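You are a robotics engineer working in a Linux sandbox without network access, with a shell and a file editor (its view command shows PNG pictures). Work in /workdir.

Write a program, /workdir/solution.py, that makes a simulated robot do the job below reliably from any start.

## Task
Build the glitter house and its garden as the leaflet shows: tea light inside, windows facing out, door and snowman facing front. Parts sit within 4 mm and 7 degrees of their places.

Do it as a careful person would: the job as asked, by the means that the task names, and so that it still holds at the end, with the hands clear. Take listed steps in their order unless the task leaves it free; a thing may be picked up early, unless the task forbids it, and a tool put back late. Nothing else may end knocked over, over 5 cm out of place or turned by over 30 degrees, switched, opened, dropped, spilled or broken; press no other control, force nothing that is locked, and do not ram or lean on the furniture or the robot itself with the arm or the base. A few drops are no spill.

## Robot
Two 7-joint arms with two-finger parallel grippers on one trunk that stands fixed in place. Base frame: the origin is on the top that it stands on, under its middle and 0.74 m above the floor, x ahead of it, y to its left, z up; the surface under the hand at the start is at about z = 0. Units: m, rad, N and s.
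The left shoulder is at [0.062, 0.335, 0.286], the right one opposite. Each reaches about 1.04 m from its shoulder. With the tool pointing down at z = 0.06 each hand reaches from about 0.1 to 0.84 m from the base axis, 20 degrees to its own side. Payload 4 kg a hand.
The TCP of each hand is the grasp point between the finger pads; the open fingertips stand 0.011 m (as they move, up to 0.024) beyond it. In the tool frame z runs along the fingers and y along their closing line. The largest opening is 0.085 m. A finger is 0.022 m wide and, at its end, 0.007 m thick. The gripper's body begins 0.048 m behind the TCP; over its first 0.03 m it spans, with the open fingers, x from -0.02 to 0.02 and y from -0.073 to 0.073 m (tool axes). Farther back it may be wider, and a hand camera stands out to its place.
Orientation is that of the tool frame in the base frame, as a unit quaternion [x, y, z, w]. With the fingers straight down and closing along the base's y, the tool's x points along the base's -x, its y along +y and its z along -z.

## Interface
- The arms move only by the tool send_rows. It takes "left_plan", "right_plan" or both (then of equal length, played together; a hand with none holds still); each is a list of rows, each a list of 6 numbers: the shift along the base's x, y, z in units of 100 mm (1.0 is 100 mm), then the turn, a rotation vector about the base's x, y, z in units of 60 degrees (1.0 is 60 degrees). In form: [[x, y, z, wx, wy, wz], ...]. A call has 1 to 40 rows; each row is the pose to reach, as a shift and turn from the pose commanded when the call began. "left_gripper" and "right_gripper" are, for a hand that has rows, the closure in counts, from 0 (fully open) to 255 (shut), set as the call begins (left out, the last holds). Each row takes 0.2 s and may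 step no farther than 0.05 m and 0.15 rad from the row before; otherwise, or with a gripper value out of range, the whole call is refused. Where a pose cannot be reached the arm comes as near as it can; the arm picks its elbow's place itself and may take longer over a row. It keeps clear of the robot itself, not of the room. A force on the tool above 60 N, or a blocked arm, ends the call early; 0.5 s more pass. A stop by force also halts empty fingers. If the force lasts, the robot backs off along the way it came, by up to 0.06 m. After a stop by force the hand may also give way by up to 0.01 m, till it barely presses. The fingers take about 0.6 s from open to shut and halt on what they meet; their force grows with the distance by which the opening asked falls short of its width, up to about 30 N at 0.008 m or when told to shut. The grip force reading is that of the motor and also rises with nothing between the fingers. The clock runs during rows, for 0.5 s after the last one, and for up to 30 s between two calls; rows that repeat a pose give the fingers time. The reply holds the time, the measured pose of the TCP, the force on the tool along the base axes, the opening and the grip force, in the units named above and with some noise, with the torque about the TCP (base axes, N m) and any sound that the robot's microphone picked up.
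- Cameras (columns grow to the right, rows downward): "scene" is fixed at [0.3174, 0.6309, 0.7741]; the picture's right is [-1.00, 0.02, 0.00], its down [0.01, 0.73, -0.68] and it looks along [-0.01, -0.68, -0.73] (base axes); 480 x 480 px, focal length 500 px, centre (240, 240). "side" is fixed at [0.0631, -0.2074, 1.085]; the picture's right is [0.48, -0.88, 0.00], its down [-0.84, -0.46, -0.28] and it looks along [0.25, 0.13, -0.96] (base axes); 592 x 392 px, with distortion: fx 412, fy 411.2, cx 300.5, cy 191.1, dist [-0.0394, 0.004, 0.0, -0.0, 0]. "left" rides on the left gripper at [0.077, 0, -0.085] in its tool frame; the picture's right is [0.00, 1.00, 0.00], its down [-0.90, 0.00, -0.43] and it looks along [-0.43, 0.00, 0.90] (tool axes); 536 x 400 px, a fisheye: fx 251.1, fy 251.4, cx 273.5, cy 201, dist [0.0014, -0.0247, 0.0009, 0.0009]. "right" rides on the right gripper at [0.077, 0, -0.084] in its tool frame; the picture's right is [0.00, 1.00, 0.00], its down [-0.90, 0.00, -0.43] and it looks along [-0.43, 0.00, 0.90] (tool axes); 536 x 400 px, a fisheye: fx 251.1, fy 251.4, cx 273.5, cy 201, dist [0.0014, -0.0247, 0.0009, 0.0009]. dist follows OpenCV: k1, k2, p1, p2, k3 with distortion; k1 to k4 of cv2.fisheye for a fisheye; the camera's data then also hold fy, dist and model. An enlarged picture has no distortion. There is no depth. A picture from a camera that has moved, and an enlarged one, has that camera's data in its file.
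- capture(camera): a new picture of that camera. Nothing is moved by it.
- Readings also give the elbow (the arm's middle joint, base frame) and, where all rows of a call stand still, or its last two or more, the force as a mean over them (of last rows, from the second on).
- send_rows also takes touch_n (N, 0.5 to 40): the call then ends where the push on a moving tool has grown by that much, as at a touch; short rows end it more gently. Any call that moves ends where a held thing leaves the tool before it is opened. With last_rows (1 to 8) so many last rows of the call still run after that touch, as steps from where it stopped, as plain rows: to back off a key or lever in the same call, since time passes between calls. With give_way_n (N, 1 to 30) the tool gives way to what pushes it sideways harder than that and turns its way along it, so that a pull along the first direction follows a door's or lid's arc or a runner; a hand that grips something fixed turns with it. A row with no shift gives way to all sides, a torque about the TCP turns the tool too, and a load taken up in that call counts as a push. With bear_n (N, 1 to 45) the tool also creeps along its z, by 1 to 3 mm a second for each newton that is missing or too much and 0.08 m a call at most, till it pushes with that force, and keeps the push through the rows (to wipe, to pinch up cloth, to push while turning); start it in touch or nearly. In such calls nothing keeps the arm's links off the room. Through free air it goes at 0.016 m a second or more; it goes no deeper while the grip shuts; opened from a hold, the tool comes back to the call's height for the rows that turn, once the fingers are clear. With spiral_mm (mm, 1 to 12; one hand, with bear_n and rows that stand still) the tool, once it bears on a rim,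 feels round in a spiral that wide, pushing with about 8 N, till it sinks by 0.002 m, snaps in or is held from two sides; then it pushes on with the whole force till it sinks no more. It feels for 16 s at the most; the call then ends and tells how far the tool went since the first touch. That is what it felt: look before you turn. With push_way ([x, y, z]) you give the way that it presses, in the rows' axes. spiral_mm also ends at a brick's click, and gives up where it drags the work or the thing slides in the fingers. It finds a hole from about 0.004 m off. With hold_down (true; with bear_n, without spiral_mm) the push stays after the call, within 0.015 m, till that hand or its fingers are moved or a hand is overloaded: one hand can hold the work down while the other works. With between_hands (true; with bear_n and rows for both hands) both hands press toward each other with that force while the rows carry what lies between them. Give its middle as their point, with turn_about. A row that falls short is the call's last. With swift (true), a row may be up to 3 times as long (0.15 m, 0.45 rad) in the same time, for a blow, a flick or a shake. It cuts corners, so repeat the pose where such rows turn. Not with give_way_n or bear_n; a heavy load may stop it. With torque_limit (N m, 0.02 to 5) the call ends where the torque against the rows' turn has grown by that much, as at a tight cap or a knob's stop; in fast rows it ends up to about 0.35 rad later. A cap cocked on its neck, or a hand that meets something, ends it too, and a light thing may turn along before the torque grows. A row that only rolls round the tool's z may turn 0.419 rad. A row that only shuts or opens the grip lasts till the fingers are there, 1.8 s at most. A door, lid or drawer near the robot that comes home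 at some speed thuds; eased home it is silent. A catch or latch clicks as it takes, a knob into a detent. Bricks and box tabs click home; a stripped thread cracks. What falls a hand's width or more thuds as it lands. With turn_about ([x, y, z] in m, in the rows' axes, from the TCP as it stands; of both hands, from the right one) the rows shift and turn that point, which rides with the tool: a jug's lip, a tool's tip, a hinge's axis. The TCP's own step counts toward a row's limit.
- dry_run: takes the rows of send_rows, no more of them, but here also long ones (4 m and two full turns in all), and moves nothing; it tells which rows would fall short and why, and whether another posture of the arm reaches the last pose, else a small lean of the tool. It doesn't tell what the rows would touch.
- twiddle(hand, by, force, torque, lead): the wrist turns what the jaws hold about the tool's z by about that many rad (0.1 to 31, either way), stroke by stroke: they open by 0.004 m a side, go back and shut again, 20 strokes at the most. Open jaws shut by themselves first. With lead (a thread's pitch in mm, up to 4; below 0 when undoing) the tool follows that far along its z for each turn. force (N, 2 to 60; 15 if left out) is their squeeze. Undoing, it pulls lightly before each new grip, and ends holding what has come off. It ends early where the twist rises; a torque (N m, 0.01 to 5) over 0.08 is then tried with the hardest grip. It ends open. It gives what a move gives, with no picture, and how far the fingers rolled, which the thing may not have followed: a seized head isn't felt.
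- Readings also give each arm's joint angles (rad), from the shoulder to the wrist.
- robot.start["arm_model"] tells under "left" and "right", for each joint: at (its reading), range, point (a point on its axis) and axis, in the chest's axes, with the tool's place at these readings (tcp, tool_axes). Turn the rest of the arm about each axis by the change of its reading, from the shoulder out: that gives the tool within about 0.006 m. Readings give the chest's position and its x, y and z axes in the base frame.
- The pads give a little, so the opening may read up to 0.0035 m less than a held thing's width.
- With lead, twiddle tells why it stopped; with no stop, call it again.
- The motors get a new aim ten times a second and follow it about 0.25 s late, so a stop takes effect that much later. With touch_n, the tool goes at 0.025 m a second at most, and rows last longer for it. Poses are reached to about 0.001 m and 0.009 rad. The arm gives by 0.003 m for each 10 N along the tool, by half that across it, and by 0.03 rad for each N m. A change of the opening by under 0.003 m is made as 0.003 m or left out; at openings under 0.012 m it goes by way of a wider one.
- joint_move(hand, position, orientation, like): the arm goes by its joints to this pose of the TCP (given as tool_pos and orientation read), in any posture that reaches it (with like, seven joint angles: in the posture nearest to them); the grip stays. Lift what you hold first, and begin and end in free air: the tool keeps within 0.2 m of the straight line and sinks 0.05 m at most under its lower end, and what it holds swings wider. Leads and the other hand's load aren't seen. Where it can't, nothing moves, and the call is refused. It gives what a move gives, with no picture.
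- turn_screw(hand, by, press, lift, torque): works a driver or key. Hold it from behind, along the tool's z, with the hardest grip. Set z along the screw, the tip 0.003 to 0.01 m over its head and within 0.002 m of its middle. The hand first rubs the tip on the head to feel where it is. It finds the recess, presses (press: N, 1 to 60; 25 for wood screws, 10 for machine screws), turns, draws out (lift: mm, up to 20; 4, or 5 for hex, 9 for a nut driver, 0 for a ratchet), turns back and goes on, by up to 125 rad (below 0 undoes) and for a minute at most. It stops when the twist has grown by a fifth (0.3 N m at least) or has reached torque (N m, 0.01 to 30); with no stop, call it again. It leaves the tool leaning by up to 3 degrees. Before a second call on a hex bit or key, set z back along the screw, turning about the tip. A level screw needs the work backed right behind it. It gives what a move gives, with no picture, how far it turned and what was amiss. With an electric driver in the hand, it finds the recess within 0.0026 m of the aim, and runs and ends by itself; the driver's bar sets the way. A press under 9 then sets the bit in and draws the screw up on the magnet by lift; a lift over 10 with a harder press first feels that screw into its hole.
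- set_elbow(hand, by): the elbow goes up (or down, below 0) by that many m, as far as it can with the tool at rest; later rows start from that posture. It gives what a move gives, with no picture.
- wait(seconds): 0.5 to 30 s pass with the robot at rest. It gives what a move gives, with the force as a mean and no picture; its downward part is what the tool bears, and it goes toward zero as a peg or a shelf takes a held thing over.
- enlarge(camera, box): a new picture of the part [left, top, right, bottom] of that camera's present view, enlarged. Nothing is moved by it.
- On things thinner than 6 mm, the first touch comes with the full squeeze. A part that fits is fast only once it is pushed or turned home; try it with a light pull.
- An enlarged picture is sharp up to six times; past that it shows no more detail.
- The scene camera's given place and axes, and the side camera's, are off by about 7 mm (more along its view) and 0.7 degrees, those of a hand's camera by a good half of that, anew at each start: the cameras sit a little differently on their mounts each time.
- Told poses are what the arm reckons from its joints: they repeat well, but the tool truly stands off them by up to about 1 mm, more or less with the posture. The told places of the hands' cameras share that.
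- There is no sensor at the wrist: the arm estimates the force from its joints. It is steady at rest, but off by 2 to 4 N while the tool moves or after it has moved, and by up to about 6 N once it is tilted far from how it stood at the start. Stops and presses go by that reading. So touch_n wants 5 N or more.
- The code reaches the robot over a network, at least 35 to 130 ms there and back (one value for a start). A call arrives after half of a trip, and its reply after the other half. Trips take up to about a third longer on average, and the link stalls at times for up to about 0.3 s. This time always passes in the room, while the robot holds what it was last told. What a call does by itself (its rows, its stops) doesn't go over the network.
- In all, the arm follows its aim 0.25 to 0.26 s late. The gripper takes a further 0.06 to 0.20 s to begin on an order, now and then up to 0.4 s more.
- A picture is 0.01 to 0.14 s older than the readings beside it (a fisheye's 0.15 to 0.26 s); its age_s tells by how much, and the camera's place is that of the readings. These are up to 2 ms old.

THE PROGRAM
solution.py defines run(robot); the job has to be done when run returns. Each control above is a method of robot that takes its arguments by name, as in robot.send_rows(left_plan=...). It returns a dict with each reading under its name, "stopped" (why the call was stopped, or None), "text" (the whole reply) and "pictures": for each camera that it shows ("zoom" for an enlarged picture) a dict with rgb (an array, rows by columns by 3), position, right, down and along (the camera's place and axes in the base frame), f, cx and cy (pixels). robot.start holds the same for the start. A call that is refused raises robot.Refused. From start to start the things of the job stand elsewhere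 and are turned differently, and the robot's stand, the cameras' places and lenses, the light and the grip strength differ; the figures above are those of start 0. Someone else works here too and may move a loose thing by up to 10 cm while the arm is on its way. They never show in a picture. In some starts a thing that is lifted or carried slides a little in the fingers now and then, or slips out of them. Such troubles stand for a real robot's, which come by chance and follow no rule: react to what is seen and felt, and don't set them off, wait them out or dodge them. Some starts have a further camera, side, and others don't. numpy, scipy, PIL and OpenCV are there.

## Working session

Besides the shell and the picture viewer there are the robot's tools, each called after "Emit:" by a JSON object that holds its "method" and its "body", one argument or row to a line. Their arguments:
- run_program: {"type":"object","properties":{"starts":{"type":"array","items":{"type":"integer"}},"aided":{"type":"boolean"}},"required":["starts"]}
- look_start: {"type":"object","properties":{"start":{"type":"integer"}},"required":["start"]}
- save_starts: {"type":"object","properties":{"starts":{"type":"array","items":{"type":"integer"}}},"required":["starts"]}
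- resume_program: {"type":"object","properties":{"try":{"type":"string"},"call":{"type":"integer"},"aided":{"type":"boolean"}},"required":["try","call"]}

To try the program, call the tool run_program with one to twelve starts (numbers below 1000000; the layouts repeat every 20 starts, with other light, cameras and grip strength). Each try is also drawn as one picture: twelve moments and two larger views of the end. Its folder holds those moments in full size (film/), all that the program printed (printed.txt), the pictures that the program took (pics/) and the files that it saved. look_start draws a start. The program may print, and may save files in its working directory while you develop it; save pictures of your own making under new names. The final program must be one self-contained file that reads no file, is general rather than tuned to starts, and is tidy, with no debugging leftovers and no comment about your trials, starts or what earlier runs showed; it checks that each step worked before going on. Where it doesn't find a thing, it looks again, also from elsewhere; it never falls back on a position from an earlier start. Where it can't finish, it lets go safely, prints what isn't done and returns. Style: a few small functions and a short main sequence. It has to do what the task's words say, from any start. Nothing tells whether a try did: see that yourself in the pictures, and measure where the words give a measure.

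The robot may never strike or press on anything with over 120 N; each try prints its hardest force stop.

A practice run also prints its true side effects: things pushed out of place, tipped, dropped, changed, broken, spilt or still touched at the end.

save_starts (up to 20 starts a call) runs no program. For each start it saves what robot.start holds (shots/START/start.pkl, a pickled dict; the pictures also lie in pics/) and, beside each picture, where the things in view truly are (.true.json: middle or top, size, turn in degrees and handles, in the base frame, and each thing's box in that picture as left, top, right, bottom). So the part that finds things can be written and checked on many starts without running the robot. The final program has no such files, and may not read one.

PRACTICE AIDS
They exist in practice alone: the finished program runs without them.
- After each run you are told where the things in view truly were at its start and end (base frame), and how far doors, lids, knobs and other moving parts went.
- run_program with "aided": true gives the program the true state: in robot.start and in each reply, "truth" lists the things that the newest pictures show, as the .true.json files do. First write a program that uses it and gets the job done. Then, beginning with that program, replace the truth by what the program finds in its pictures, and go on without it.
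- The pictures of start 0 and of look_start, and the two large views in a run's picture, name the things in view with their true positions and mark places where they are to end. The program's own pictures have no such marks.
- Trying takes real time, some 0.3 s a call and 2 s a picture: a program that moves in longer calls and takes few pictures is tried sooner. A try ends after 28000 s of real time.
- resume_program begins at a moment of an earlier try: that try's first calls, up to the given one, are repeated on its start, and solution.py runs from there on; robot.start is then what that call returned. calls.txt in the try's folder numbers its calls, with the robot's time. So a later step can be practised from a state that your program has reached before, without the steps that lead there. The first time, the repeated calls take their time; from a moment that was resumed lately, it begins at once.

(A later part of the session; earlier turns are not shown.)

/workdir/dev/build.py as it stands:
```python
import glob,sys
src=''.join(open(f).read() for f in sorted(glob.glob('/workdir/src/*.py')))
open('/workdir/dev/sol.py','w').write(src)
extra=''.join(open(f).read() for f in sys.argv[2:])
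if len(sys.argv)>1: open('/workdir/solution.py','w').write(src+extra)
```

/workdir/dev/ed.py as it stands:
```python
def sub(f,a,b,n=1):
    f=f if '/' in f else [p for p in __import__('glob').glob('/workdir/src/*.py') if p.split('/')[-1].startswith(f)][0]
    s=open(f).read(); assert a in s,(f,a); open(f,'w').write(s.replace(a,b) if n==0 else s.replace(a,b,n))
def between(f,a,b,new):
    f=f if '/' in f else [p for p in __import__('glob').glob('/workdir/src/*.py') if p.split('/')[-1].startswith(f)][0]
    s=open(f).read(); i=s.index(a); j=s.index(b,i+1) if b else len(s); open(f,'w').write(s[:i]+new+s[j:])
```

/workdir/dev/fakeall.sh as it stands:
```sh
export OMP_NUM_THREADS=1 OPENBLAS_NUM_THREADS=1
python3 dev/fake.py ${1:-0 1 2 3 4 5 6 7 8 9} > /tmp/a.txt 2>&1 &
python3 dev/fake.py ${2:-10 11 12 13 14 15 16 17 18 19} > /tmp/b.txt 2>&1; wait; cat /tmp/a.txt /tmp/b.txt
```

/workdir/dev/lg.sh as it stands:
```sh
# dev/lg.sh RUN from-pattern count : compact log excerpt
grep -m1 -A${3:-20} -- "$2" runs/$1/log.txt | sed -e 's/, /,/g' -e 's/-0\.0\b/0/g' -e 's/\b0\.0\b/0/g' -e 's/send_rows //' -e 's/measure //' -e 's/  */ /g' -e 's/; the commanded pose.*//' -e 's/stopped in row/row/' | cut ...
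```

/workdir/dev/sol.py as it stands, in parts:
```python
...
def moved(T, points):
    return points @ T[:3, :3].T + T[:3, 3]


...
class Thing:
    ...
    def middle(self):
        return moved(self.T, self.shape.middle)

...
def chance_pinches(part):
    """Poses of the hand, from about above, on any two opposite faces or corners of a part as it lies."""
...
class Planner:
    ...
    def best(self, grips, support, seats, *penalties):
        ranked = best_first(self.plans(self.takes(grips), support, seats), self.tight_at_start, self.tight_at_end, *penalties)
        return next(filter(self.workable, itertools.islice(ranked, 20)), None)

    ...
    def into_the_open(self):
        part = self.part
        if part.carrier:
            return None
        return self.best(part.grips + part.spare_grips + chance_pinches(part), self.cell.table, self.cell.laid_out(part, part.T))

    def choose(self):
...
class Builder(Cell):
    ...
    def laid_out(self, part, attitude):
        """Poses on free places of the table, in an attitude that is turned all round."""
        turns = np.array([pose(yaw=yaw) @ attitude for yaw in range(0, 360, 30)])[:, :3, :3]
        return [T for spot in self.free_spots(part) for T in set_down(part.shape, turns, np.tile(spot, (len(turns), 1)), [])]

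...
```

```bash
cd /workdir; export OMP_NUM_THREADS=1; (DEAD=1 ALL=1 FLAT=head ONLY=head timeout 150 python3 dev/fake.py 7 > /tmp/c.txt 2>&1); grep -v "dead inf" /tmp/c.txt | tr -s ' ' | cut -c1-170 | head -30; grep -c "dead inf" /tmp/c.txt
```

```text
7 tour 
 flat snowman head 85 [130. 0. 12.]
 workable True right [137. -3. 34. -4. 3. 323.] [134. -5. 34. -2. 5. 293.]
 snowman head:r*table l5/5 r8.0/8.0 s0.48/0.53 h8 t36
 workable True right [134. -5. 34. -2. 5. 293.] [134. -5. 34. -2. 5. 293.]
 snowman head:r*table l5/5 r8.0/8.0 s0.53/0.53 h8 t35
 workable True right [134. -5. 34. -2. 5. 293.] [134. -5. 34. -2. 5. 293.]
 snowman head:r*table l5/5 r8.0/8.0 s0.53/0.53 h8 t40
0
```

```bash
cd /workdir/dev; cat > _e.py <<'EOF'
from ed import *
sub('g','''        return self.best(part.grips + part.spare_grips + chance_pinches(part), self.cell.table, self.cell.laid_out(part, part.T))
''','''        grips, seats = part.grips + part.spare_grips + chance_pinches(part), self.cell.laid_out(part, part.T)
        elsewhere = [seat for seat in seats if norm(moved(seat, part.shape.middle) - part.middle()) > 60]
        return self.best(grips, self.cell.table, seats, self.dead_end) or self.best(grips, self.cell.table, elsewhere)
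''')
EOF
python3 _e.py; python3 build.py x hook.py; cd ..; export OMP_NUM_THREADS=1; (ALL=1 FLAT=head ONLY=head timeout 250 python3 dev/fake.py 7 2>&1) | tr -s ' ' | cut -c1-170 | head; (SEED=3 FLAT=head,body,light ONLY=head,body,light nohup bash dev/fakeall.sh > /tmp/fb.txt 2>&1 &)
```

```text
7 tour 
 flat snowman head 85 [130. 0. 12.]
 snowman head:r*table l5/5 r8.0/8.0 s0.48/0.32 h8 t42
 snowman head:l l55/30 r1.3/1.2 s0.86/0.57 h14 t2
 clock 110 cpu 51
```

Emit:
{"method": "run_program", "body": {
  "starts": [164,165,166,167,168,169,170,171,172,173,182,194]
}}

```text
start 164: the program ran to its end; ended at 1137 s after 625 calls; force stops 0; side effects: none; picture: runs/037_start164/film.png
truly, at the start (base frame, m): snowy base middle [0.333, 0.0, 0.013], turned -85.0 degrees; battery tea light middle [0.273, 0.197, 0.037], turned 42.0 degrees; door wall middle [0.37, 0.352, 0.066], turned -89.0 degrees; back wall middle [0.426, 0.353, 0.066], turned -89.0 degrees; side wall middle [0.376, 0.24, 0.042], turned -89.0 degrees; side wall middle [0.428, 0.241, 0.042], turned -89.0 degrees; house roof middle [0.416, -0.409, 0.049], turned 122.0 degrees; green tree half middle [0.267, -0.216, 0.057], turned -93.0 degrees; teal tree half middle [0.379, -0.223, 0.057], turned -93.0 degrees; green tree half middle [0.323, -0.219, 0.057], turned -93.0 degrees; teal tree half middle [0.435, -0.226, 0.057], turned -93.0 degrees; picket fence middle [0.259, 0.349, 0.029], turned -89.0 degrees; picket fence middle [0.314, 0.35, 0.029], turned -89.0 degrees; snowman body middle [0.151, -0.147, 0.025], turned 31.0 degrees; snowman head middle [0.176, -0.201, 0.012], turned -99.0 degrees; street lamp middle [0.269, -0.373, 0.053], turned -93.0 degrees
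truly, at the end (base frame, m): snowy base middle [0.333, 0.0, 0.013], turned -85.0 degrees; battery tea light middle [0.364, 0.002, 0.04], turned 98.0 degrees; door wall middle [0.327, -0.001, 0.067], turned -85.0 degrees; back wall middle [0.399, 0.005, 0.067], turned 95.0 degrees; side wall middle [0.361, 0.045, 0.043], turned -175.0 degrees; side wall middle [0.368, -0.04, 0.043], turned 5.0 degrees; house roof middle [0.364, 0.002, 0.115], turned -85.0 degrees; green tree half middle [0.364, 0.102, 0.058], turned -86.0 degrees; teal tree half middle [0.364, 0.102, 0.058], turned 5.0 degrees; green tree half middle [0.375, -0.097, 0.058], turned -86.0 degrees; teal tree half middle [0.374, -0.097, 0.058], turned 5.0 degrees; picket fence middle [0.269, -0.083, 0.03], turned -85.0 degrees; picket fence middle [0.257, 0.071, 0.03], turned -85.0 degrees; snowman body middle [0.296, 0.069, 0.034], turned 101.0 degrees; snowman head middle [0.296, 0.069, 0.064], turned -85.0 degrees; street lamp middle [0.31, -0.07, 0.054], turned 5.0 degrees

start 165: the program ran to its end; ended at 1197 s after 651 calls; force stops 0; side effects: none; picture: runs/037_start165/film.png
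truly, at the start (base frame, m): snowy base middle [0.353, 0.016, 0.013], turned -99.0 degrees; battery tea light middle [0.283, 0.233, 0.037], turned 90.0 degrees; door wall middle [0.374, 0.345, 0.066], turned -90.0 degrees; back wall middle [0.43, 0.345, 0.066], turned -90.0 degrees; side wall middle [0.378, 0.233, 0.042], turned -90.0 degrees; side wall middle [0.43, 0.233, 0.042], turned -90.0 degrees; house roof middle [0.429, -0.421, 0.049], turned -56.0 degrees; green tree half middle [0.253, -0.227, 0.057], turned -90.0 degrees; teal tree half middle [0.365, -0.227, 0.057], turned -90.0 degrees; green tree half middle [0.309, -0.227, 0.057], turned -90.0 degrees; teal tree half middle [0.421, -0.227, 0.057], turned -90.0 degrees; picket fence middle [0.263, 0.345, 0.029], turned -90.0 degrees; picket fence middle [0.318, 0.345, 0.029], turned -90.0 degrees; snowman body middle [0.479, -0.235, 0.015], turned -84.0 degrees; snowman head middle [0.182, -0.188, 0.015], turned -5.0 degrees; street lamp middle [0.263, -0.383, 0.053], turned -90.0 degrees
truly, at the end (base frame, m): snowy base middle [0.353, 0.016, 0.013], turned -99.0 degrees; battery tea light middle [0.384, 0.011, 0.04], turned 171.0 degrees; door wall middle [0.347, 0.016, 0.067], turned -99.0 degrees; back wall middle [0.418, 0.006, 0.067], turned 81.0 degrees; side wall middle [0.391, 0.053, 0.043], turned 171.0 degrees; side wall middle [0.377, -0.031, 0.043], turned -9.0 degrees; house roof middle [0.384, 0.011, 0.115], turned -99.0 degrees; green tree half middle [0.408, 0.109, 0.058], turned -99.0 degrees; teal tree half middle [0.407, 0.108, 0.058], turned -8.0 degrees; green tree half middle [0.371, -0.088, 0.058], turned -99.0 degrees; teal tree half middle [0.371, -0.088, 0.058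], turned -9.0 degrees; picket fence middle [0.271, -0.051, 0.03], turned -99.0 degrees; picket fence middle [0.295, 0.103, 0.03], turned -99.0 degrees; snowman body middle [0.334, 0.091, 0.034], turned -138.0 degrees; snowman head middle [0.333, 0.091, 0.064], turned -98.0 degrees; street lamp middle [0.315, -0.047, 0.054], turned -10.0 degrees

start 166: the program ran to its end; ended at 1168 s after 631 calls; force stops 0; side effects: none; picture: runs/037_start166/film.png
truly, at the start (base frame, m): snowy base middle [0.325, 0.008, 0.013], turned -91.0 degrees; battery tea light middle [0.26, 0.236, 0.037], turned -171.0 degrees; door wall middle [0.383, 0.338, 0.066], turned -92.0 degrees; back wall middle [0.439, 0.335, 0.066], turned -92.0 degrees; side wall middle [0.382, 0.226, 0.042], turned -92.0 degrees; side wall middle [0.434, 0.223, 0.042], turned -92.0 degrees; house roof middle [0.44, -0.347, 0.049], turned -151.0 degrees; green tree half middle [0.247, -0.227, 0.057], turned -90.0 degrees; teal tree half middle [0.359, -0.226, 0.057], turned -90.0 degrees; green tree half middle [0.303, -0.226, 0.057], turned -90.0 degrees; teal tree half middle [0.415, -0.226, 0.057], turned -90.0 degrees; picket fence middle [0.272, 0.342, 0.029], turned -92.0 degrees; picket fence middle [0.327, 0.34, 0.029], turned -92.0 degrees; snowman body middle [0.263, -0.452, 0.025], turned -135.0 degrees; snowman head middle [0.345, -0.168, 0.015], turned 124.0 degrees; street lamp middle [0.258, -0.382, 0.053], turned -90.0 degrees
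truly, at the end (base frame, m): snowy base middle [0.325, 0.008, 0.013], turned -91.0 degrees; battery tea light middle [0.357, 0.007, 0.04], turned 156.0 degrees; door wall middle [0.32, 0.008, 0.067], turned -91.0 degrees; back wall middle [0.39, 0.007, 0.067], turned 89.0 degrees; side wall middle [0.357, 0.05, 0.043], turned 179.0 degrees; side wall middle [0.357, -0.035, 0.043], turned -1.0 degrees; house roof middle [0.359, 0.007, 0.115], turned -91.0 degrees; green tree half middle [0.366, 0.108, 0.058], turned -91.0 degrees; teal tree half middle [0.366, 0.107, 0.058], turned -1.0 degrees; green tree half middle [0.358, -0.093, 0.058], turned -91.0 degrees; teal tree half middle [0.358, -0.093, 0.058], turned -1.0 degrees; picket fence middle [0.254, -0.07, 0.03], turned 89.0 degrees; picket fence middle [0.256, 0.086, 0.03], turned -91.0 degrees; snowman body middle [0.296, 0.08, 0.034], turned -18.0 degrees; snowman head middle [0.296, 0.079, 0.064], turned -91.0 degrees; street lamp middle [0.296, -0.06, 0.054], turned -1.0 degrees

start 167: the program ran to its end; ended at 1130 s after 639 calls; force stops 0; side effects: none; picture: runs/037_start167/film.png
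truly, at the start (base frame, m): snowy base middle [0.309, 0.018, 0.013], turned -90.0 degrees; battery tea light middle [0.258, 0.213, 0.037], turned 19.0 degrees; door wall middle [0.367, 0.351, 0.066], turned -86.0 degrees; back wall middle [0.423, 0.355, 0.066], turned -86.0 degrees; side wall middle [0.378, 0.24, 0.042], turned -86.0 degrees; side wall middle [0.43, 0.243, 0.042], turned -86.0 degrees; house roof middle [0.404, -0.351, 0.059], turned -152.0 degrees; green tree half middle [0.253, -0.227, 0.057], turned -90.0 degrees; teal tree half middle [0.365, -0.227, 0.057], turned -90.0 degrees; green tree half middle [0.309, -0.227, 0.057], turned -90.0 degrees; teal tree half middle [0.421, -0.227, 0.057], turned -90.0 degrees; picket fence middle [0.256, 0.344, 0.029], turned -86.0 degrees; picket fence middle [0.311, 0.348, 0.029], turned -86.0 degrees; snowman body middle [0.285, -0.443, 0.025], turned 152.0 degrees; snowman head middle [0.178, -0.4, 0.015], turned 128.0 degrees; street lamp middle [0.263, -0.383, 0.053], turned -90.0 degrees
truly, at the end (base frame, m): snowy base middle [0.309, 0.018, 0.013], turned -90.0 degrees; battery tea light middle [0.341, 0.017, 0.04], turned -12.0 degrees; door wall middle [0.303, 0.018, 0.067], turned -90.0 degrees; back wall middle [0.375, 0.017, 0.067], turned 90.0 degrees; side wall middle [0.341, 0.06, 0.043], turned 180.0 degrees; side wall middle [0.341, -0.025, 0.043], turned 0.0 degrees; house roof middle [0.342, 0.017, 0.115], turned -91.0 degrees; green tree half middle [0.35, 0.117, 0.058], turned -90.0 degrees; teal tree half middle [0.35, 0.117, 0.058], turned 0.0 degrees; green tree half middle [0.343, -0.082, 0.058], turned -90.0 degrees; teal tree half middle [0.342, -0.082, 0.058], turned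 0.0 degrees; picket fence middle [0.239, -0.06, 0.03], turned -90.0 degrees; picket fence middle [0.24, 0.096, 0.03], turned -90.0 degrees; snowman body middle [0.28, 0.09, 0.034], turned 18.0 degrees; snowman head middle [0.28, 0.09, 0.064], turned -90.0 degrees; street lamp middle [0.281, -0.05, 0.054], turned -1.0 degrees

start 168: the program ran to its end; ended at 1316 s after 699 calls; force stops 0; side effects: none; picture: runs/037_start168/film.png
truly, at the start (base frame, m): snowy base middle [0.348, 0.043, 0.013], turned -81.0 degrees; battery tea light middle [0.247, 0.281, 0.037], turned 158.0 degrees; door wall middle [0.378, 0.389, 0.066], turned -95.0 degrees; back wall middle [0.433, 0.384, 0.066], turned -95.0 degrees; side wall middle [0.371, 0.277, 0.042], turned -95.0 degrees; side wall middle [0.423, 0.272, 0.042], turned -95.0 degrees; house roof middle [0.36, -0.355, 0.049], turned -86.0 degrees; green tree half middle [0.249, -0.183, 0.057], turned -86.0 degrees; teal tree half middle [0.361, -0.176, 0.057], turned -86.0 degrees; green tree half middle [0.305, -0.18, 0.057], turned -86.0 degrees; teal tree half middle [0.417, -0.172, 0.057], turned -86.0 degrees; picket fence middle [0.267, 0.399, 0.029], turned -95.0 degrees; picket fence middle [0.322, 0.394, 0.029], turned -95.0 degrees; snowman body middle [0.157, -0.094, 0.025], turned -70.0 degrees; snowman head middle [0.194, -0.016, 0.015], turned -27.0 degrees; street lamp middle [0.269, -0.338, 0.053], turned -86.0 degrees
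truly, at the end (base frame, m): snowy base middle [0.348, 0.043, 0.013], turned -81.0 degrees; battery tea light middle [0.38, 0.048, 0.04], turned -95.0 degrees; door wall middle [0.342, 0.042, 0.067], turned -81.0 degrees; back wall middle [0.412, 0.053, 0.067], turned 99.0 degrees; side wall middle [0.372, 0.09, 0.043], turned -171.0 degrees; side wall middle [0.386, 0.006, 0.043], turned 9.0 degrees; house roof middle [0.38, 0.048, 0.115], turned -81.0 degrees; green tree half middle [0.371, 0.148, 0.058], turned -81.0 degrees; teal tree half middle [0.371, 0.148, 0.058], turned 10.0 degrees; green tree half middle [0.397, -0.05, 0.058], turned -81.0 degrees; teal tree half middle [0.397, -0.05, 0.058], turned 10.0 degrees; picket fence middle [0.291, -0.045, 0.03], turned 99.0 degrees; picket fence middle [0.266, 0.109, 0.03], turned -81.0 degrees; snowman body middle [0.307, 0.109, 0.034], turned 42.0 degrees; snowman head middle [0.307, 0.109, 0.064], turned -80.0 degrees; street lamp middle [0.331, -0.029, 0.054], turned -81.0 degrees
left teal tree half: stopped in row 5 (left hand): the held thing left the tool; the commanded pose is now the measured one

start 169: the program ran to its end; ended at 1073 s after 615 calls; force stops 0; side effects: none; picture: runs/037_start169/film.png
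truly, at the start (base frame, m): snowy base middle [0.309, -0.108, 0.013], turned -74.0 degrees; battery tea light middle [0.231, 0.115, 0.037], turned -104.0 degrees; door wall middle [0.372, 0.246, 0.066], turned -94.0 degrees; back wall middle [0.428, 0.242, 0.066], turned -94.0 degrees; side wall middle [0.367, 0.134, 0.042], turned -94.0 degrees; side wall middle [0.419, 0.13, 0.042], turned -94.0 degrees; house roof middle [0.457, -0.454, 0.049], turned -164.0 degrees; green tree half middle [0.253, -0.327, 0.057], turned -90.0 degrees; teal tree half middle [0.365, -0.327, 0.057], turned -90.0 degrees; green tree half middle [0.309, -0.327, 0.057], turned -90.0 degrees; teal tree half middle [0.421, -0.327, 0.057], turned -90.0 degrees; picket fence middle [0.261, 0.255, 0.029], turned -94.0 degrees; picket fence middle [0.316, 0.25, 0.029], turned -94.0 degrees; snowman body middle [0.181, -0.496, 0.025], turned 82.0 degrees; snowman head middle [0.468, -0.303, 0.015], turned 121.0 degrees; street lamp middle [0.263, -0.483, 0.053], turned -90.0 degrees
truly, at the end (base frame, m): snowy base middle [0.309, -0.108, 0.013], turned -74.0 degrees; battery tea light middle [0.34, -0.099, 0.04], turned 72.0 degrees; door wall middle [0.304, -0.11, 0.067], turned -74.0 degrees; back wall middle [0.371, -0.091, 0.067], turned 106.0 degrees; side wall middle [0.328, -0.059, 0.043], turned -164.0 degrees; side wall middle [0.351, -0.141, 0.043], turned 16.0 degrees; house roof middle [0.34, -0.1, 0.115], turned -74.0 degrees; green tree half middle [0.32, -0.001, 0.058], turned -74.0 degrees; teal tree half middle [0.32, -0.001, 0.058], turned 16.0 degrees; green tree half middle [0.37, -0.195, 0.058], turned -74.0 degrees; teal tree half middle [0.369, -0.195,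 0.058], turned 16.0 degrees; picket fence middle [0.263, -0.203, 0.03], turned -74.0 degrees; picket fence middle [0.22, -0.053, 0.03], turned 106.0 degrees; snowman body middle [0.26, -0.047, 0.034], turned -104.0 degrees; snowman head middle [0.26, -0.047, 0.064], turned -75.0 degrees; street lamp middle [0.301, -0.182, 0.054], turned 106.0 degrees

start 170: the program ran to its end; ended at 1371 s after 754 calls; force stops 0; side effects: none; picture: runs/037_start170/film.png
truly, at the start (base frame, m): snowy base middle [0.32, -0.021, 0.013], turned -89.0 degrees; battery tea light middle [0.305, 0.159, 0.019], turned 4.0 degrees; door wall middle [0.373, 0.354, 0.066], turned -85.0 degrees; back wall middle [0.428, 0.359, 0.066], turned -85.0 degrees; side wall middle [0.386, 0.242, 0.042], turned -85.0 degrees; side wall middle [0.438, 0.247, 0.042], turned -85.0 degrees; house roof middle [0.419, -0.406, 0.049], turned -101.0 degrees; green tree half middle [0.253, -0.227, 0.057], turned -90.0 degrees; teal tree half middle [0.365, -0.227, 0.057], turned -90.0 degrees; green tree half middle [0.309, -0.227, 0.057], turned -90.0 degrees; teal tree half middle [0.421, -0.227, 0.057], turned -90.0 degrees; picket fence middle [0.262, 0.344, 0.029], turned -85.0 degrees; picket fence middle [0.317, 0.349, 0.029], turned -85.0 degrees; snowman body middle [0.176, -0.41, 0.025], turned 115.0 degrees; snowman head middle [0.491, -0.281, 0.012], turned -98.0 degrees; street lamp middle [0.263, -0.383, 0.053], turned -90.0 degrees
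truly, at the end (base frame, m): snowy base middle [0.32, -0.021, 0.013], turned -89.0 degrees; battery tea light middle [0.352, -0.021, 0.04], turned 101.0 degrees; door wall middle [0.314, -0.021, 0.067], turned -89.0 degrees; back wall middle [0.386, -0.021, 0.067], turned 91.0 degrees; side wall middle [0.351, 0.022, 0.043], turned -179.0 degrees; side wall middle [0.352, -0.064, 0.043], turned 1.0 degrees; house roof middle [0.353, -0.021, 0.115], turned -89.0 degrees; green tree half middle [0.359, 0.079, 0.058], turned -89.0 degrees; teal tree half middle [0.359, 0.079, 0.058], turned 1.0 degrees; green tree half middle [0.355, -0.121, 0.058], turned -90.0 degrees; teal tree half middle [0.355, -0.121, 0.058], turned 1.0 degrees; picket fence middle [0.251, -0.1, 0.03], turned -89.0 degrees; picket fence middle [0.249, 0.055, 0.03], turned -89.0 degrees; snowman body middle [0.289, 0.05, 0.034], turned -54.0 degrees; snowman head middle [0.29, 0.05, 0.064], turned -88.0 degrees; street lamp middle [0.293, -0.09, 0.054], turned 0.0 degrees
snowman head: it has shifted too far in the hand
snowman head: it has shifted too far in the hand
snowman head: it has shifted too far in the hand
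snowman head: it has shifted too far in the hand

start 171: the program ran to its end; ended at 1264 s after 700 calls; force stops 0; side effects: none; picture: runs/037_start171/film.png
truly, at the start (base frame, m): snowy base middle [0.368, 0.1, 0.013], turned -78.0 degrees; battery tea light middle [0.25, 0.348, 0.037], turned 132.0 degrees; door wall middle [0.377, 0.447, 0.066], turned -92.0 degrees; back wall middle [0.433, 0.446, 0.066], turned -92.0 degrees; side wall middle [0.377, 0.335, 0.042], turned -92.0 degrees; side wall middle [0.429, 0.334, 0.042], turned -92.0 degrees; house roof middle [0.425, -0.235, 0.059], turned -65.0 degrees; green tree half middle [0.246, -0.125, 0.057], turned -89.0 degrees; teal tree half middle [0.358, -0.124, 0.057], turned -89.0 degrees; green tree half middle [0.302, -0.125, 0.057], turned -89.0 degrees; teal tree half middle [0.414, -0.124, 0.057], turned -89.0 degrees; picket fence middle [0.266, 0.451, 0.029], turned -92.0 degrees; picket fence middle [0.321, 0.449, 0.029], turned -92.0 degrees; snowman body middle [0.111, -0.245, 0.025], turned 65.0 degrees; snowman head middle [0.311, -0.363, 0.015], turned -23.0 degrees; street lamp middle [0.257, -0.281, 0.053], turned -89.0 degrees
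truly, at the end (base frame, m): snowy base middle [0.368, 0.099, 0.013], turned -78.0 degrees; battery tea light middle [0.4, 0.105, 0.04], turned 166.0 degrees; door wall middle [0.363, 0.098, 0.067], turned -78.0 degrees; back wall middle [0.433, 0.112, 0.067], turned 102.0 degrees; side wall middle [0.391, 0.147, 0.043], turned -169.0 degrees; side wall middle [0.408, 0.064, 0.043], turned 12.0 degrees; house roof middle [0.398, 0.105, 0.115], turned -78.0 degrees; green tree half middle [0.388, 0.205, 0.058], turned -78.0 degrees; teal tree half middle [0.387, 0.205, 0.058], turned 11.0 degrees; green tree half middle [0.422, 0.008, 0.058], turned -78.0 degrees; teal tree half middle [0.421, 0.008, 0.058], turned 12.0 degrees; picket fence middle [0.315, 0.008, 0.03], turned 102.0 degrees; picket fence middle [0.284, 0.161, 0.03], turned 102.0 degrees; snowman body middle [0.324, 0.164, 0.034], turned 175.0 degrees; snowman head middle [0.324, 0.164, 0.064], turned -78.0 degrees; street lamp middle [0.355, 0.027, 0.054], turned -79.0 degrees
left wall: it has shifted too far in the hand

start 172: the program ran to its end; ended at 1314 s after 675 calls; force stops 0; side effects: none; picture: runs/037_start172/film.png
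truly, at the start (base frame, m): snowy base middle [0.332, -0.004, 0.013], turned -104.0 degrees; battery tea light middle [0.271, 0.197, 0.037], turned 27.0 degrees; door wall middle [0.374, 0.345, 0.066], turned -90.0 degrees; back wall middle [0.43, 0.345, 0.066], turned -90.0 degrees; side wall middle [0.378, 0.233, 0.042], turned -90.0 degrees; side wall middle [0.43, 0.233, 0.042], turned -90.0 degrees; house roof middle [0.43, -0.344, 0.059], turned 136.0 degrees; green tree half middle [0.253, -0.227, 0.057], turned -90.0 degrees; teal tree half middle [0.365, -0.227, 0.057], turned -90.0 degrees; green tree half middle [0.309, -0.227, 0.057], turned -90.0 degrees; teal tree half middle [0.421, -0.227, 0.057], turned -90.0 degrees; picket fence middle [0.263, 0.345, 0.029], turned -90.0 degrees; picket fence middle [0.318, 0.345, 0.029], turned -90.0 degrees; snowman body middle [0.138, -0.342, 0.025], turned -10.0 degrees; snowman head middle [0.236, -0.313, 0.033], turned 88.0 degrees; street lamp middle [0.263, -0.383, 0.053], turned -90.0 degrees
truly, at the end (base frame, m): snowy base middle [0.332, -0.004, 0.013], turned -104.0 degrees; battery tea light middle [0.364, -0.012, 0.04], turned 99.0 degrees; door wall middle [0.327, -0.003, 0.067], turned -103.0 degrees; back wall middle [0.397, -0.02, 0.067], turned 77.0 degrees; side wall middle [0.373, 0.03, 0.043], turned 167.0 degrees; side wall middle [0.353, -0.053, 0.043], turned -13.0 degrees; house roof middle [0.363, -0.011, 0.115], turned -103.0 degrees; green tree half middle [0.395, 0.084, 0.058], turned -103.0 degrees; teal tree half middle [0.395, 0.084, 0.058], turned -14.0 degrees; green tree half middle [0.342, -0.109, 0.058], turned -104.0 degrees; teal tree half middle [0.342, -0.109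, 0.058], turned -14.0 degrees; picket fence middle [0.246, -0.063, 0.03], turned -103.0 degrees; picket fence middle [0.282, 0.088, 0.03], turned 77.0 degrees; snowman body middle [0.32, 0.073, 0.034], turned 153.0 degrees; snowman head middle [0.321, 0.074, 0.064], turned -104.0 degrees; street lamp middle [0.289, -0.063, 0.054], turned -14.0 degrees
left fence: stopped in row 10 (left hand): the held thing left the tool; the commanded pose is now the measured one

start 173: the program ran to its end; ended at 1163 s after 641 calls; force stops 0; side effects: none; picture: runs/037_start173/film.png
truly, at the start (base frame, m): snowy base middle [0.309, -0.007, 0.013], turned -86.0 degrees; battery tea light middle [0.227, 0.21, 0.037], turned 138.0 degrees; door wall middle [0.324, 0.345, 0.066], turned -90.0 degrees; back wall middle [0.38, 0.345, 0.066], turned -90.0 degrees; side wall middle [0.328, 0.233, 0.042], turned -90.0 degrees; side wall middle [0.38, 0.233, 0.042], turned -90.0 degrees; house roof middle [0.332, -0.367, 0.059], turned 179.0 degrees; green tree half middle [0.196, -0.231, 0.057], turned -87.0 degrees; teal tree half middle [0.308, -0.225, 0.057], turned -87.0 degrees; green tree half middle [0.252, -0.228, 0.057], turned -87.0 degrees; teal tree half middle [0.363, -0.223, 0.057], turned -87.0 degrees; picket fence middle [0.213, 0.345, 0.029], turned -90.0 degrees; picket fence middle [0.268, 0.345, 0.029], turned -90.0 degrees; snowman body middle [0.17, -0.061, 0.025], turned -159.0 degrees; snowman head middle [0.244, -0.47, 0.015], turned 177.0 degrees; street lamp middle [0.213, -0.386, 0.053], turned -87.0 degrees
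truly, at the end (base frame, m): snowy base middle [0.309, -0.007, 0.013], turned -86.0 degrees; battery tea light middle [0.342, -0.005, 0.04], turned 123.0 degrees; door wall middle [0.302, -0.008, 0.066], turned -86.0 degrees; back wall middle [0.376, -0.003, 0.067], turned 94.0 degrees; side wall middle [0.338, 0.037, 0.043], turned -176.0 degrees; side wall middle [0.344, -0.048, 0.043], turned 4.0 degrees; house roof middle [0.342, -0.005, 0.115], turned -86.0 degrees; green tree half middle [0.343, 0.095, 0.058], turned -86.0 degrees; teal tree half middle [0.343, 0.095, 0.058], turned 3.0 degrees; green tree half middle [0.35, -0.105, 0.058], turned -87.0 degrees; teal tree half middle [0.35, -0.105, 0.058], turned 4.0 degrees; picket fence middle [0.244, -0.09, 0.03], turned -86.0 degrees; picket fence middle [0.234, 0.066, 0.03], turned -86.0 degrees; snowman body middle [0.275, 0.062, 0.034], turned -57.0 degrees; snowman head middle [0.275, 0.062, 0.064], turned -93.0 degrees; street lamp middle [0.286, -0.077, 0.054], turned -86.0 degrees

start 182: the program ran to its end; ended at 1329 s after 696 calls; force stops 0; side effects: none; picture: runs/037_start182/film.png
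truly, at the start (base frame, m): snowy base middle [0.327, 0.003, 0.013], turned -79.0 degrees; battery tea light middle [0.231, 0.228, 0.037], turned 44.0 degrees; door wall middle [0.378, 0.347, 0.066], turned -98.0 degrees; back wall middle [0.433, 0.339, 0.066], turned -98.0 degrees; side wall middle [0.366, 0.235, 0.042], turned -98.0 degrees; side wall middle [0.417, 0.228, 0.042], turned -98.0 degrees; house roof middle [0.391, -0.422, 0.049], turned 148.0 degrees; green tree half middle [0.24, -0.23, 0.057], turned -90.0 degrees; teal tree half middle [0.352, -0.231, 0.057], turned -90.0 degrees; green tree half middle [0.296, -0.23, 0.057], turned -90.0 degrees; teal tree half middle [0.408, -0.231, 0.057], turned -90.0 degrees; picket fence middle [0.268, 0.363, 0.029], turned -98.0 degrees; picket fence middle [0.323, 0.355, 0.029], turned -98.0 degrees; snowman body middle [0.523, -0.25, 0.025], turned 102.0 degrees; snowman head middle [0.512, -0.312, 0.012], turned -81.0 degrees; street lamp middle [0.249, -0.386, 0.053], turned -90.0 degrees
truly, at the end (base frame, m): snowy base middle [0.327, 0.003, 0.013], turned -79.0 degrees; battery tea light middle [0.358, 0.009, 0.04], turned 41.0 degrees; door wall middle [0.322, 0.002, 0.067], turned -79.0 degrees; back wall middle [0.39, 0.015, 0.067], turned 101.0 degrees; side wall middle [0.35, 0.051, 0.043], turned -168.0 degrees; side wall middle [0.367, -0.032, 0.043], turned 11.0 degrees; house roof middle [0.36, 0.01, 0.115], turned -79.0 degrees; green tree half middle [0.347, 0.109, 0.058], turned -79.0 degrees; teal tree half middle [0.347, 0.109, 0.058], turned 12.0 degrees; green tree half middle [0.38, -0.088, 0.058], turned -79.0 degrees; teal tree half middle [0.38, -0.088, 0.058], turned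 12.0 degrees; picket fence middle [0.274, -0.087, 0.03], turned -79.0 degrees; picket fence middle [0.244, 0.066, 0.03], turned -79.0 degrees; snowman body middle [0.283, 0.068, 0.034], turned -12.0 degrees; snowman head middle [0.283, 0.068, 0.064], turned -80.0 degrees; street lamp middle [0.313, -0.069, 0.054], turned -79.0 degrees
snowman head: stopped in row 5 (right hand): the held thing left the tool; the commanded pose is now the measured one

start 194: the program ran to its end; ended at 1230 s after 673 calls; force stops 0; side effects: none; picture: runs/037_start194/film.png
truly, at the start (base frame, m): snowy base middle [0.25, -0.08, 0.013], turned -84.0 degrees; battery tea light middle [0.231, 0.146, 0.037], turned 10.0 degrees; door wall middle [0.324, 0.245, 0.066], turned -90.0 degrees; back wall middle [0.38, 0.245, 0.066], turned -90.0 degrees; side wall middle [0.328, 0.133, 0.042], turned -90.0 degrees; side wall middle [0.38, 0.133, 0.042], turned -90.0 degrees; house roof middle [0.446, -0.391, 0.049], turned 92.0 degrees; green tree half middle [0.203, -0.327, 0.057], turned -90.0 degrees; teal tree half middle [0.315, -0.327, 0.057], turned -90.0 degrees; green tree half middle [0.259, -0.327, 0.057], turned -90.0 degrees; teal tree half middle [0.371, -0.327, 0.057], turned -90.0 degrees; picket fence middle [0.213, 0.245, 0.029], turned -90.0 degrees; picket fence middle [0.268, 0.245, 0.029], turned -90.0 degrees; snowman body middle [0.286, -0.557, 0.025], turned -141.0 degrees; snowman head middle [0.067, -0.411, 0.015], turned 43.0 degrees; street lamp middle [0.213, -0.483, 0.053], turned -90.0 degrees
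truly, at the end (base frame, m): snowy base middle [0.25, -0.08, 0.013], turned -84.0 degrees; battery tea light middle [0.282, -0.077, 0.04], turned -38.0 degrees; door wall middle [0.245, -0.081, 0.067], turned -84.0 degrees; back wall middle [0.315, -0.074, 0.067], turned 96.0 degrees; side wall middle [0.277, -0.035, 0.043], turned -174.0 degrees; side wall middle [0.286, -0.119, 0.043], turned 6.0 degrees; house roof middle [0.282, -0.077, 0.115], turned -84.0 degrees; green tree half middle [0.279, 0.023, 0.058], turned -84.0 degrees; teal tree half middle [0.279, 0.023, 0.058], turned 6.0 degrees; green tree half middle [0.295, -0.176, 0.058], turned -84.0 degrees; teal tree half middle [0.295, -0.176, 0.058], turned 6.0 degrees; picket fence middle [0.189, -0.166, 0.03], turned -84.0 degrees; picket fence middle [0.172, -0.01, 0.03], turned -84.0 degrees; snowman body middle [0.213, -0.012, 0.034], turned -38.0 degrees; snowman head middle [0.213, -0.012, 0.064], turned -85.0 degrees; street lamp middle [0.23, -0.151, 0.054], turned 96.0 degrees
```

```bash
cd /workdir; bash dev/lg.sh 037_start173 "choose snowman head" 16 250; grep "inspect.*snowman head" runs/037_start173/log.txt | cut -c1-200; echo; bash dev/lg.sh 037_start170 "choose snowman head" 70 200 | grep -v "gap\|check\|lower\|pick"
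```

```text
 516 936.7 choose snowman head left on snowman body lean 30/30 grip [1.0,-3.0,35.0]
 519 945.8 #94 check snowman head 0.93 d[-2.3,0.6,-1.5,0.2,-0.1,0] 
 522 950.3 left gap 14.7 30.5 F [2.7,-0.3,-0.3] z 46.0 
 523 951.8 pick snowman head
 526 958.6 #95 check base 0.78 d[-0.6,-0.2,0,0,0,-0.3] 
 531 963.7 #96 base 0.88 | snowman body 0.88 | snowman head 0.84 d[1.2,0.3,0.2,-0.4,-0.4,0] seat[0.8,-1.7,49.2,0.4,-0.6,0]
 534 968.2 #97 base 0.90 | snowman body 0.81 | snowman head 0.83 d[-0.7,-0.1,-0.2,-0.1,0.3,0] seat[0.3,-0.1,13.4,-0.6,0.3,0]
 535 972.8 left gap 14.7 30.6 F [0.2,-1.5,-0.6] z 103.3 row 6 (left hand): the force on the tool changed by as much as was asked
 536 974.2 left gap 14.7 30.4 F [0.2,-1.5,-0.5] z 103.6 
 538 974.2 #98 base 0.91 | snowman body 0.85 | snowman head 0.80 d[-1.0,-2.0,0.1,-4.6,2.8,0] seat[-1.2,0.5,9.3,-4.5,2.8,0.5]
 541 977.9 #99 base 0.90 | snowman body 0.88 | snowman head 0.79 d[-0.3,-0.3,0.1,-0.6,0.6,0] seat[-1.6,-1.5,14.2,-5.5,3.7,0]
 542 982.2 left gap 14.7 31.2 F [0.8,-2.1,-0.3] z 102.4 row 7 (left hand): the force on the tool changed by as much as was asked
 543 983.6 left gap 14.7 30.7 F [0.9,-2.1,-0.7] z 102.4 
 545 983.6 #100 base 0.90 | snowman body 0.82 | snowman head 0.76 d[-0.4,-0.2,0.2,-0.9,1.2,0] seat[-0.3,1.0,9.0,-1.1,1.1,-0.2]
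 548 987.1 #101 base 0.91 | snowman body 0.84 | snowman head 0.73 d[-0.3,-0.1,0.1,-0.1,-0.1,0] seat[-0.6,0.3,13.7,-1.4,1.1,-0.2]
 549 991.2 left gap 14.7 31.0 F [1.1,-0.8,2.5] z 93.6 
 550 992.6 left gap 14.7 31.0 F [0.9,-0.8,2.5] z 93.5 
 639 1152.5 #116 inspect snowman head 0.80 d[0.5, 0.0, -1.0, -0.6, 0.0, 0.0] 

 513 932.9 choose snowman head right on table lean 26/60 grip [4.0,-4.0,19.0]
 528 967.2 #95 snowman head 0.87 d[0.5,0.4,0.2,0.7,-0.2,0] seat[0.2,-0.2,42.7,0.6,-0.1,0.1]
 528 967.2 #95 snowman head 0.89 d[0,0,-0.1,0,-0.1,0] seat[0.2,-0.3,42.6,0.6,0.1,-48.9]
 529 969.6 place RAISED Trouble it has shifted too far in the hand
 529 969.6 PRINT snowman head: it has shifted too far in the hand
 534 974.7 choose snowman head right on table lean 60/60 grip [6.0,0,19.0]
 542 991.0 #96 snowman head 0.80 d[-0.5,0.3,-0.4,-0.1,0.1,0] seat[-0.6,0.5,42.8,-0.1,0.3,0]
 542 991.0 #96 snowman head 0.81 d[-0.1,-0.2,0.2,-0.3,0.2,0] seat[-0.5,0.3,43.0,-0.3,0.4,50.0]
 543 994.6 place RAISED Trouble it has shifted too far in the hand
 543 994.6 PRINT snowman head: it has shifted too far in the hand
 549 1005.3 choose snowman head right on table lean 60/60 grip [4.0,-5.0,19.0]
 556 1016.9 #97 snowman head 0.82 d[0.3,-0.6,0.4,0,-0.2,0] seat[0.1,0.3,43.5,0.3,0,-0.1]
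 559 1020.5 #98 snowman head 0.82 d[-0.2,0.2,-0.3,0.2,-0.4,0] seat[-0.3,-0.5,7.8,0,-0.1,0.3]
 559 1020.5 #98 snowman head 0.84 d[0.1,0.1,0,0.1,-0.1,0] seat[-0.2,-0.5,7.9,0.1,-0.3,-48.7]
 560 1025.3 place RAISED Trouble it has shifted too far in the hand
 560 1025.3 PRINT snowman head: it has shifted too far in the hand
 564 1030.8 dry: left hand would fall short: row 8,9,10,11,12,13,14,15,16,17,18,19,20 (row 8: the arm would meet the other arm; short by 0.065 m and 0.262 rad; another posture
 565 1030.8 dry: left hand would fall short: row 12,13,14,15,16,17,18,19,20,21,22,23,24,25,26,27,28,29,30,31,32,33,34,35,36 (row 12: the arm would meet the other a
 566 1030.8 dry: left hand would fall short: row 8,9,10,11,12,13,14,15,16,17,18,19,20,21,22 (row 8: the arm would meet the other arm; short by 0.009 m and 0.035 rad; no clea
 567 1030.8 dry: left hand would fall short: row 8,9,10,11,12,13,14,15,16,17,18,19,20 (row 8: the arm would meet the other arm; short by 0.066 m and 0.262 rad; another posture
 568 1030.8 dry: left hand would fall short: row 12,13,14,15,16,17,18,19,20,21,22,23,24,25,26,27,28,29,30,31,32,33,34,35,36 (row 12: the arm would meet the other a
 569 1030.8 dry: left hand would fall short: row 12,13,14,15,16,17,18,19,20,21,22,23,24,25,26,27,28,29,30,31,32 (row 12: the arm would meet the other arm; short by 0
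 570 1030.8 dry: left hand would fall short: row 12,13,14,15,16,17,18,19,20,21,22,23,24,25,26,27,28,29,30,31 (row 12: the arm would meet the other arm; short by 0.014 m
 571 1030.8 dry: left hand would fall short: row 12,13,14,15,16,17,18,19,20,21,22,23,24,25,26,27,28,29,30,31,32,33,34,35,36 (row 12: the arm would meet the other a
 572 1030.8 dry: left hand would fall short: row 7,8,9,10,11,12,13,14,15,16,17,18,19 (row 7: the arm would meet the other arm; short by 0.045 m and 0.087 rad; another posture 
 573 1030.8 dry: left hand would fall short: row 13,14,15,16,17,18,19,20,21,22,23,24,25,26,27 (row 13: the arm would meet the other arm; short by 0.008 m and 0.052 rad; anot
 574 1030.8 dry: left hand would fall short: row 12,13,14,15,16,17,18,19,20,21,22,23,24,25,26,27,28,29,30,31,32,33,34,35,36 (row 12: the arm would meet the other a
 576 1030.8 choose snowman head right on table lean 60/60 grip [6.0,0,19.0]
 584 1055.5 #99 snowman head 0.85 d[-0.2,-0.2,0,-0.9,0.3,0] seat[-1.0,0.3,42.8,-0.8,0.2,-0.2]
 584 1055.5 #99 snowman head 0.84 d[0,0,0.3,0.3,0,0] seat[-1.0,0.3,43.1,-0.4,0.6,48.8]
 585 1059.3 place RAISED Trouble it has shifted too far in the hand
 585 1059.3 PRINT snowman head: it has shifted too far in the hand
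 591 1069.6 choose snowman head right on table lean 60/60 grip [4.0,-5.0,19.0]
 598 1081.9 #100 snowman head 0.85 d[0.4,-0.2,-0.1,0.1,-0.5,0] seat[0.4,-0.5,42.9,0.3,-0.4,0.1]
 601 1085.5 #101 snowman head 0.86 d[0,0.1,0,0,0,0] seat[0.4,-0.1,7.5,-0.2,-0.2,-0.3]
 605 1088.9 #102 snowman head 0.84 d[0.1,0.2,0.3,-0.1,-0.3,0] seat[-0.3,0.2,1.2,0.2,0.1,0.3]
 609 1094.1 #103 snowman head 0.85 d[0.1,-0.2,-0.4,0,-0.7,0] seat[-0.2,0,0.8,0.1,-0.7,0.3]
 609 1094.1 place snowman head
 625 1124.8 #104 inspect base 0.89 d[-0.6,0.2,0,0,0,-0.2] 
 625 1124.8 #104 inspect back wall 0.77 d[0,-0.1,0.1,-0.2,0,-0.1] 
 625 1124.8 #104 inspect door wall 0.84 d[0,0,-0.4,0.1,-0.2,-0.1] 
 625 1124.8 #104 inspect left wall 0.91 d[0.4,-0.7,-0.6,-0.2,0,0.1] 
 625 1124.8 #104 inspect right wall 0.52 d[0.9,-3.5,-0.3,1.8,-1.7,6.4] 
 628 1131.7 fit_closely #105 examine right wall 0.78 1v True col 0.84 [353.5,-64.7,7.8,-0.2,-0.2,0.7] 
 631 1137.9 fit_closely #106 examine right wall 0.84 2v True col 0.82 [352.8,-64.1,7.3,-0.4,0,1.1] 
 631 1137.9 #107 inspect roof 0.88 d[-0.1,0.3,-1.2,-0.1,-0.3,-0.3] 
 631 1137.9 #107 inspect left green tree half 0.61 d[0,-0.4,0,0.2,0.1,-0.9] 
 631 1137.9 #107 inspect right green tree half 0.62 d[0.1,-0.4,-0.5,0.3,0,-0.2] 
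 631 1137.9 #107 inspect left teal tree half 0.74 d[-0.2,0,-0.6,0,0,0.5] 
 631 1137.9 #107 inspect right teal tree half 0.69 d[-0.1,-0.3,-0.9,-0.1,-0.2,0] 
 631 1137.9 #107 inspect street lamp 0.81 d[0,0.4,-1.3,0,0,0.7] 
 631 1137.9 #107 inspect snowman body 0.80 d[-0.1,0.2,-0.4,0.3,-0.1,0] 
 631 1137.9 inspect False
 634 1146.2 choose snowman head right on snowman body lean 16/15 grip [-3.0,-1.0,33.0]
```

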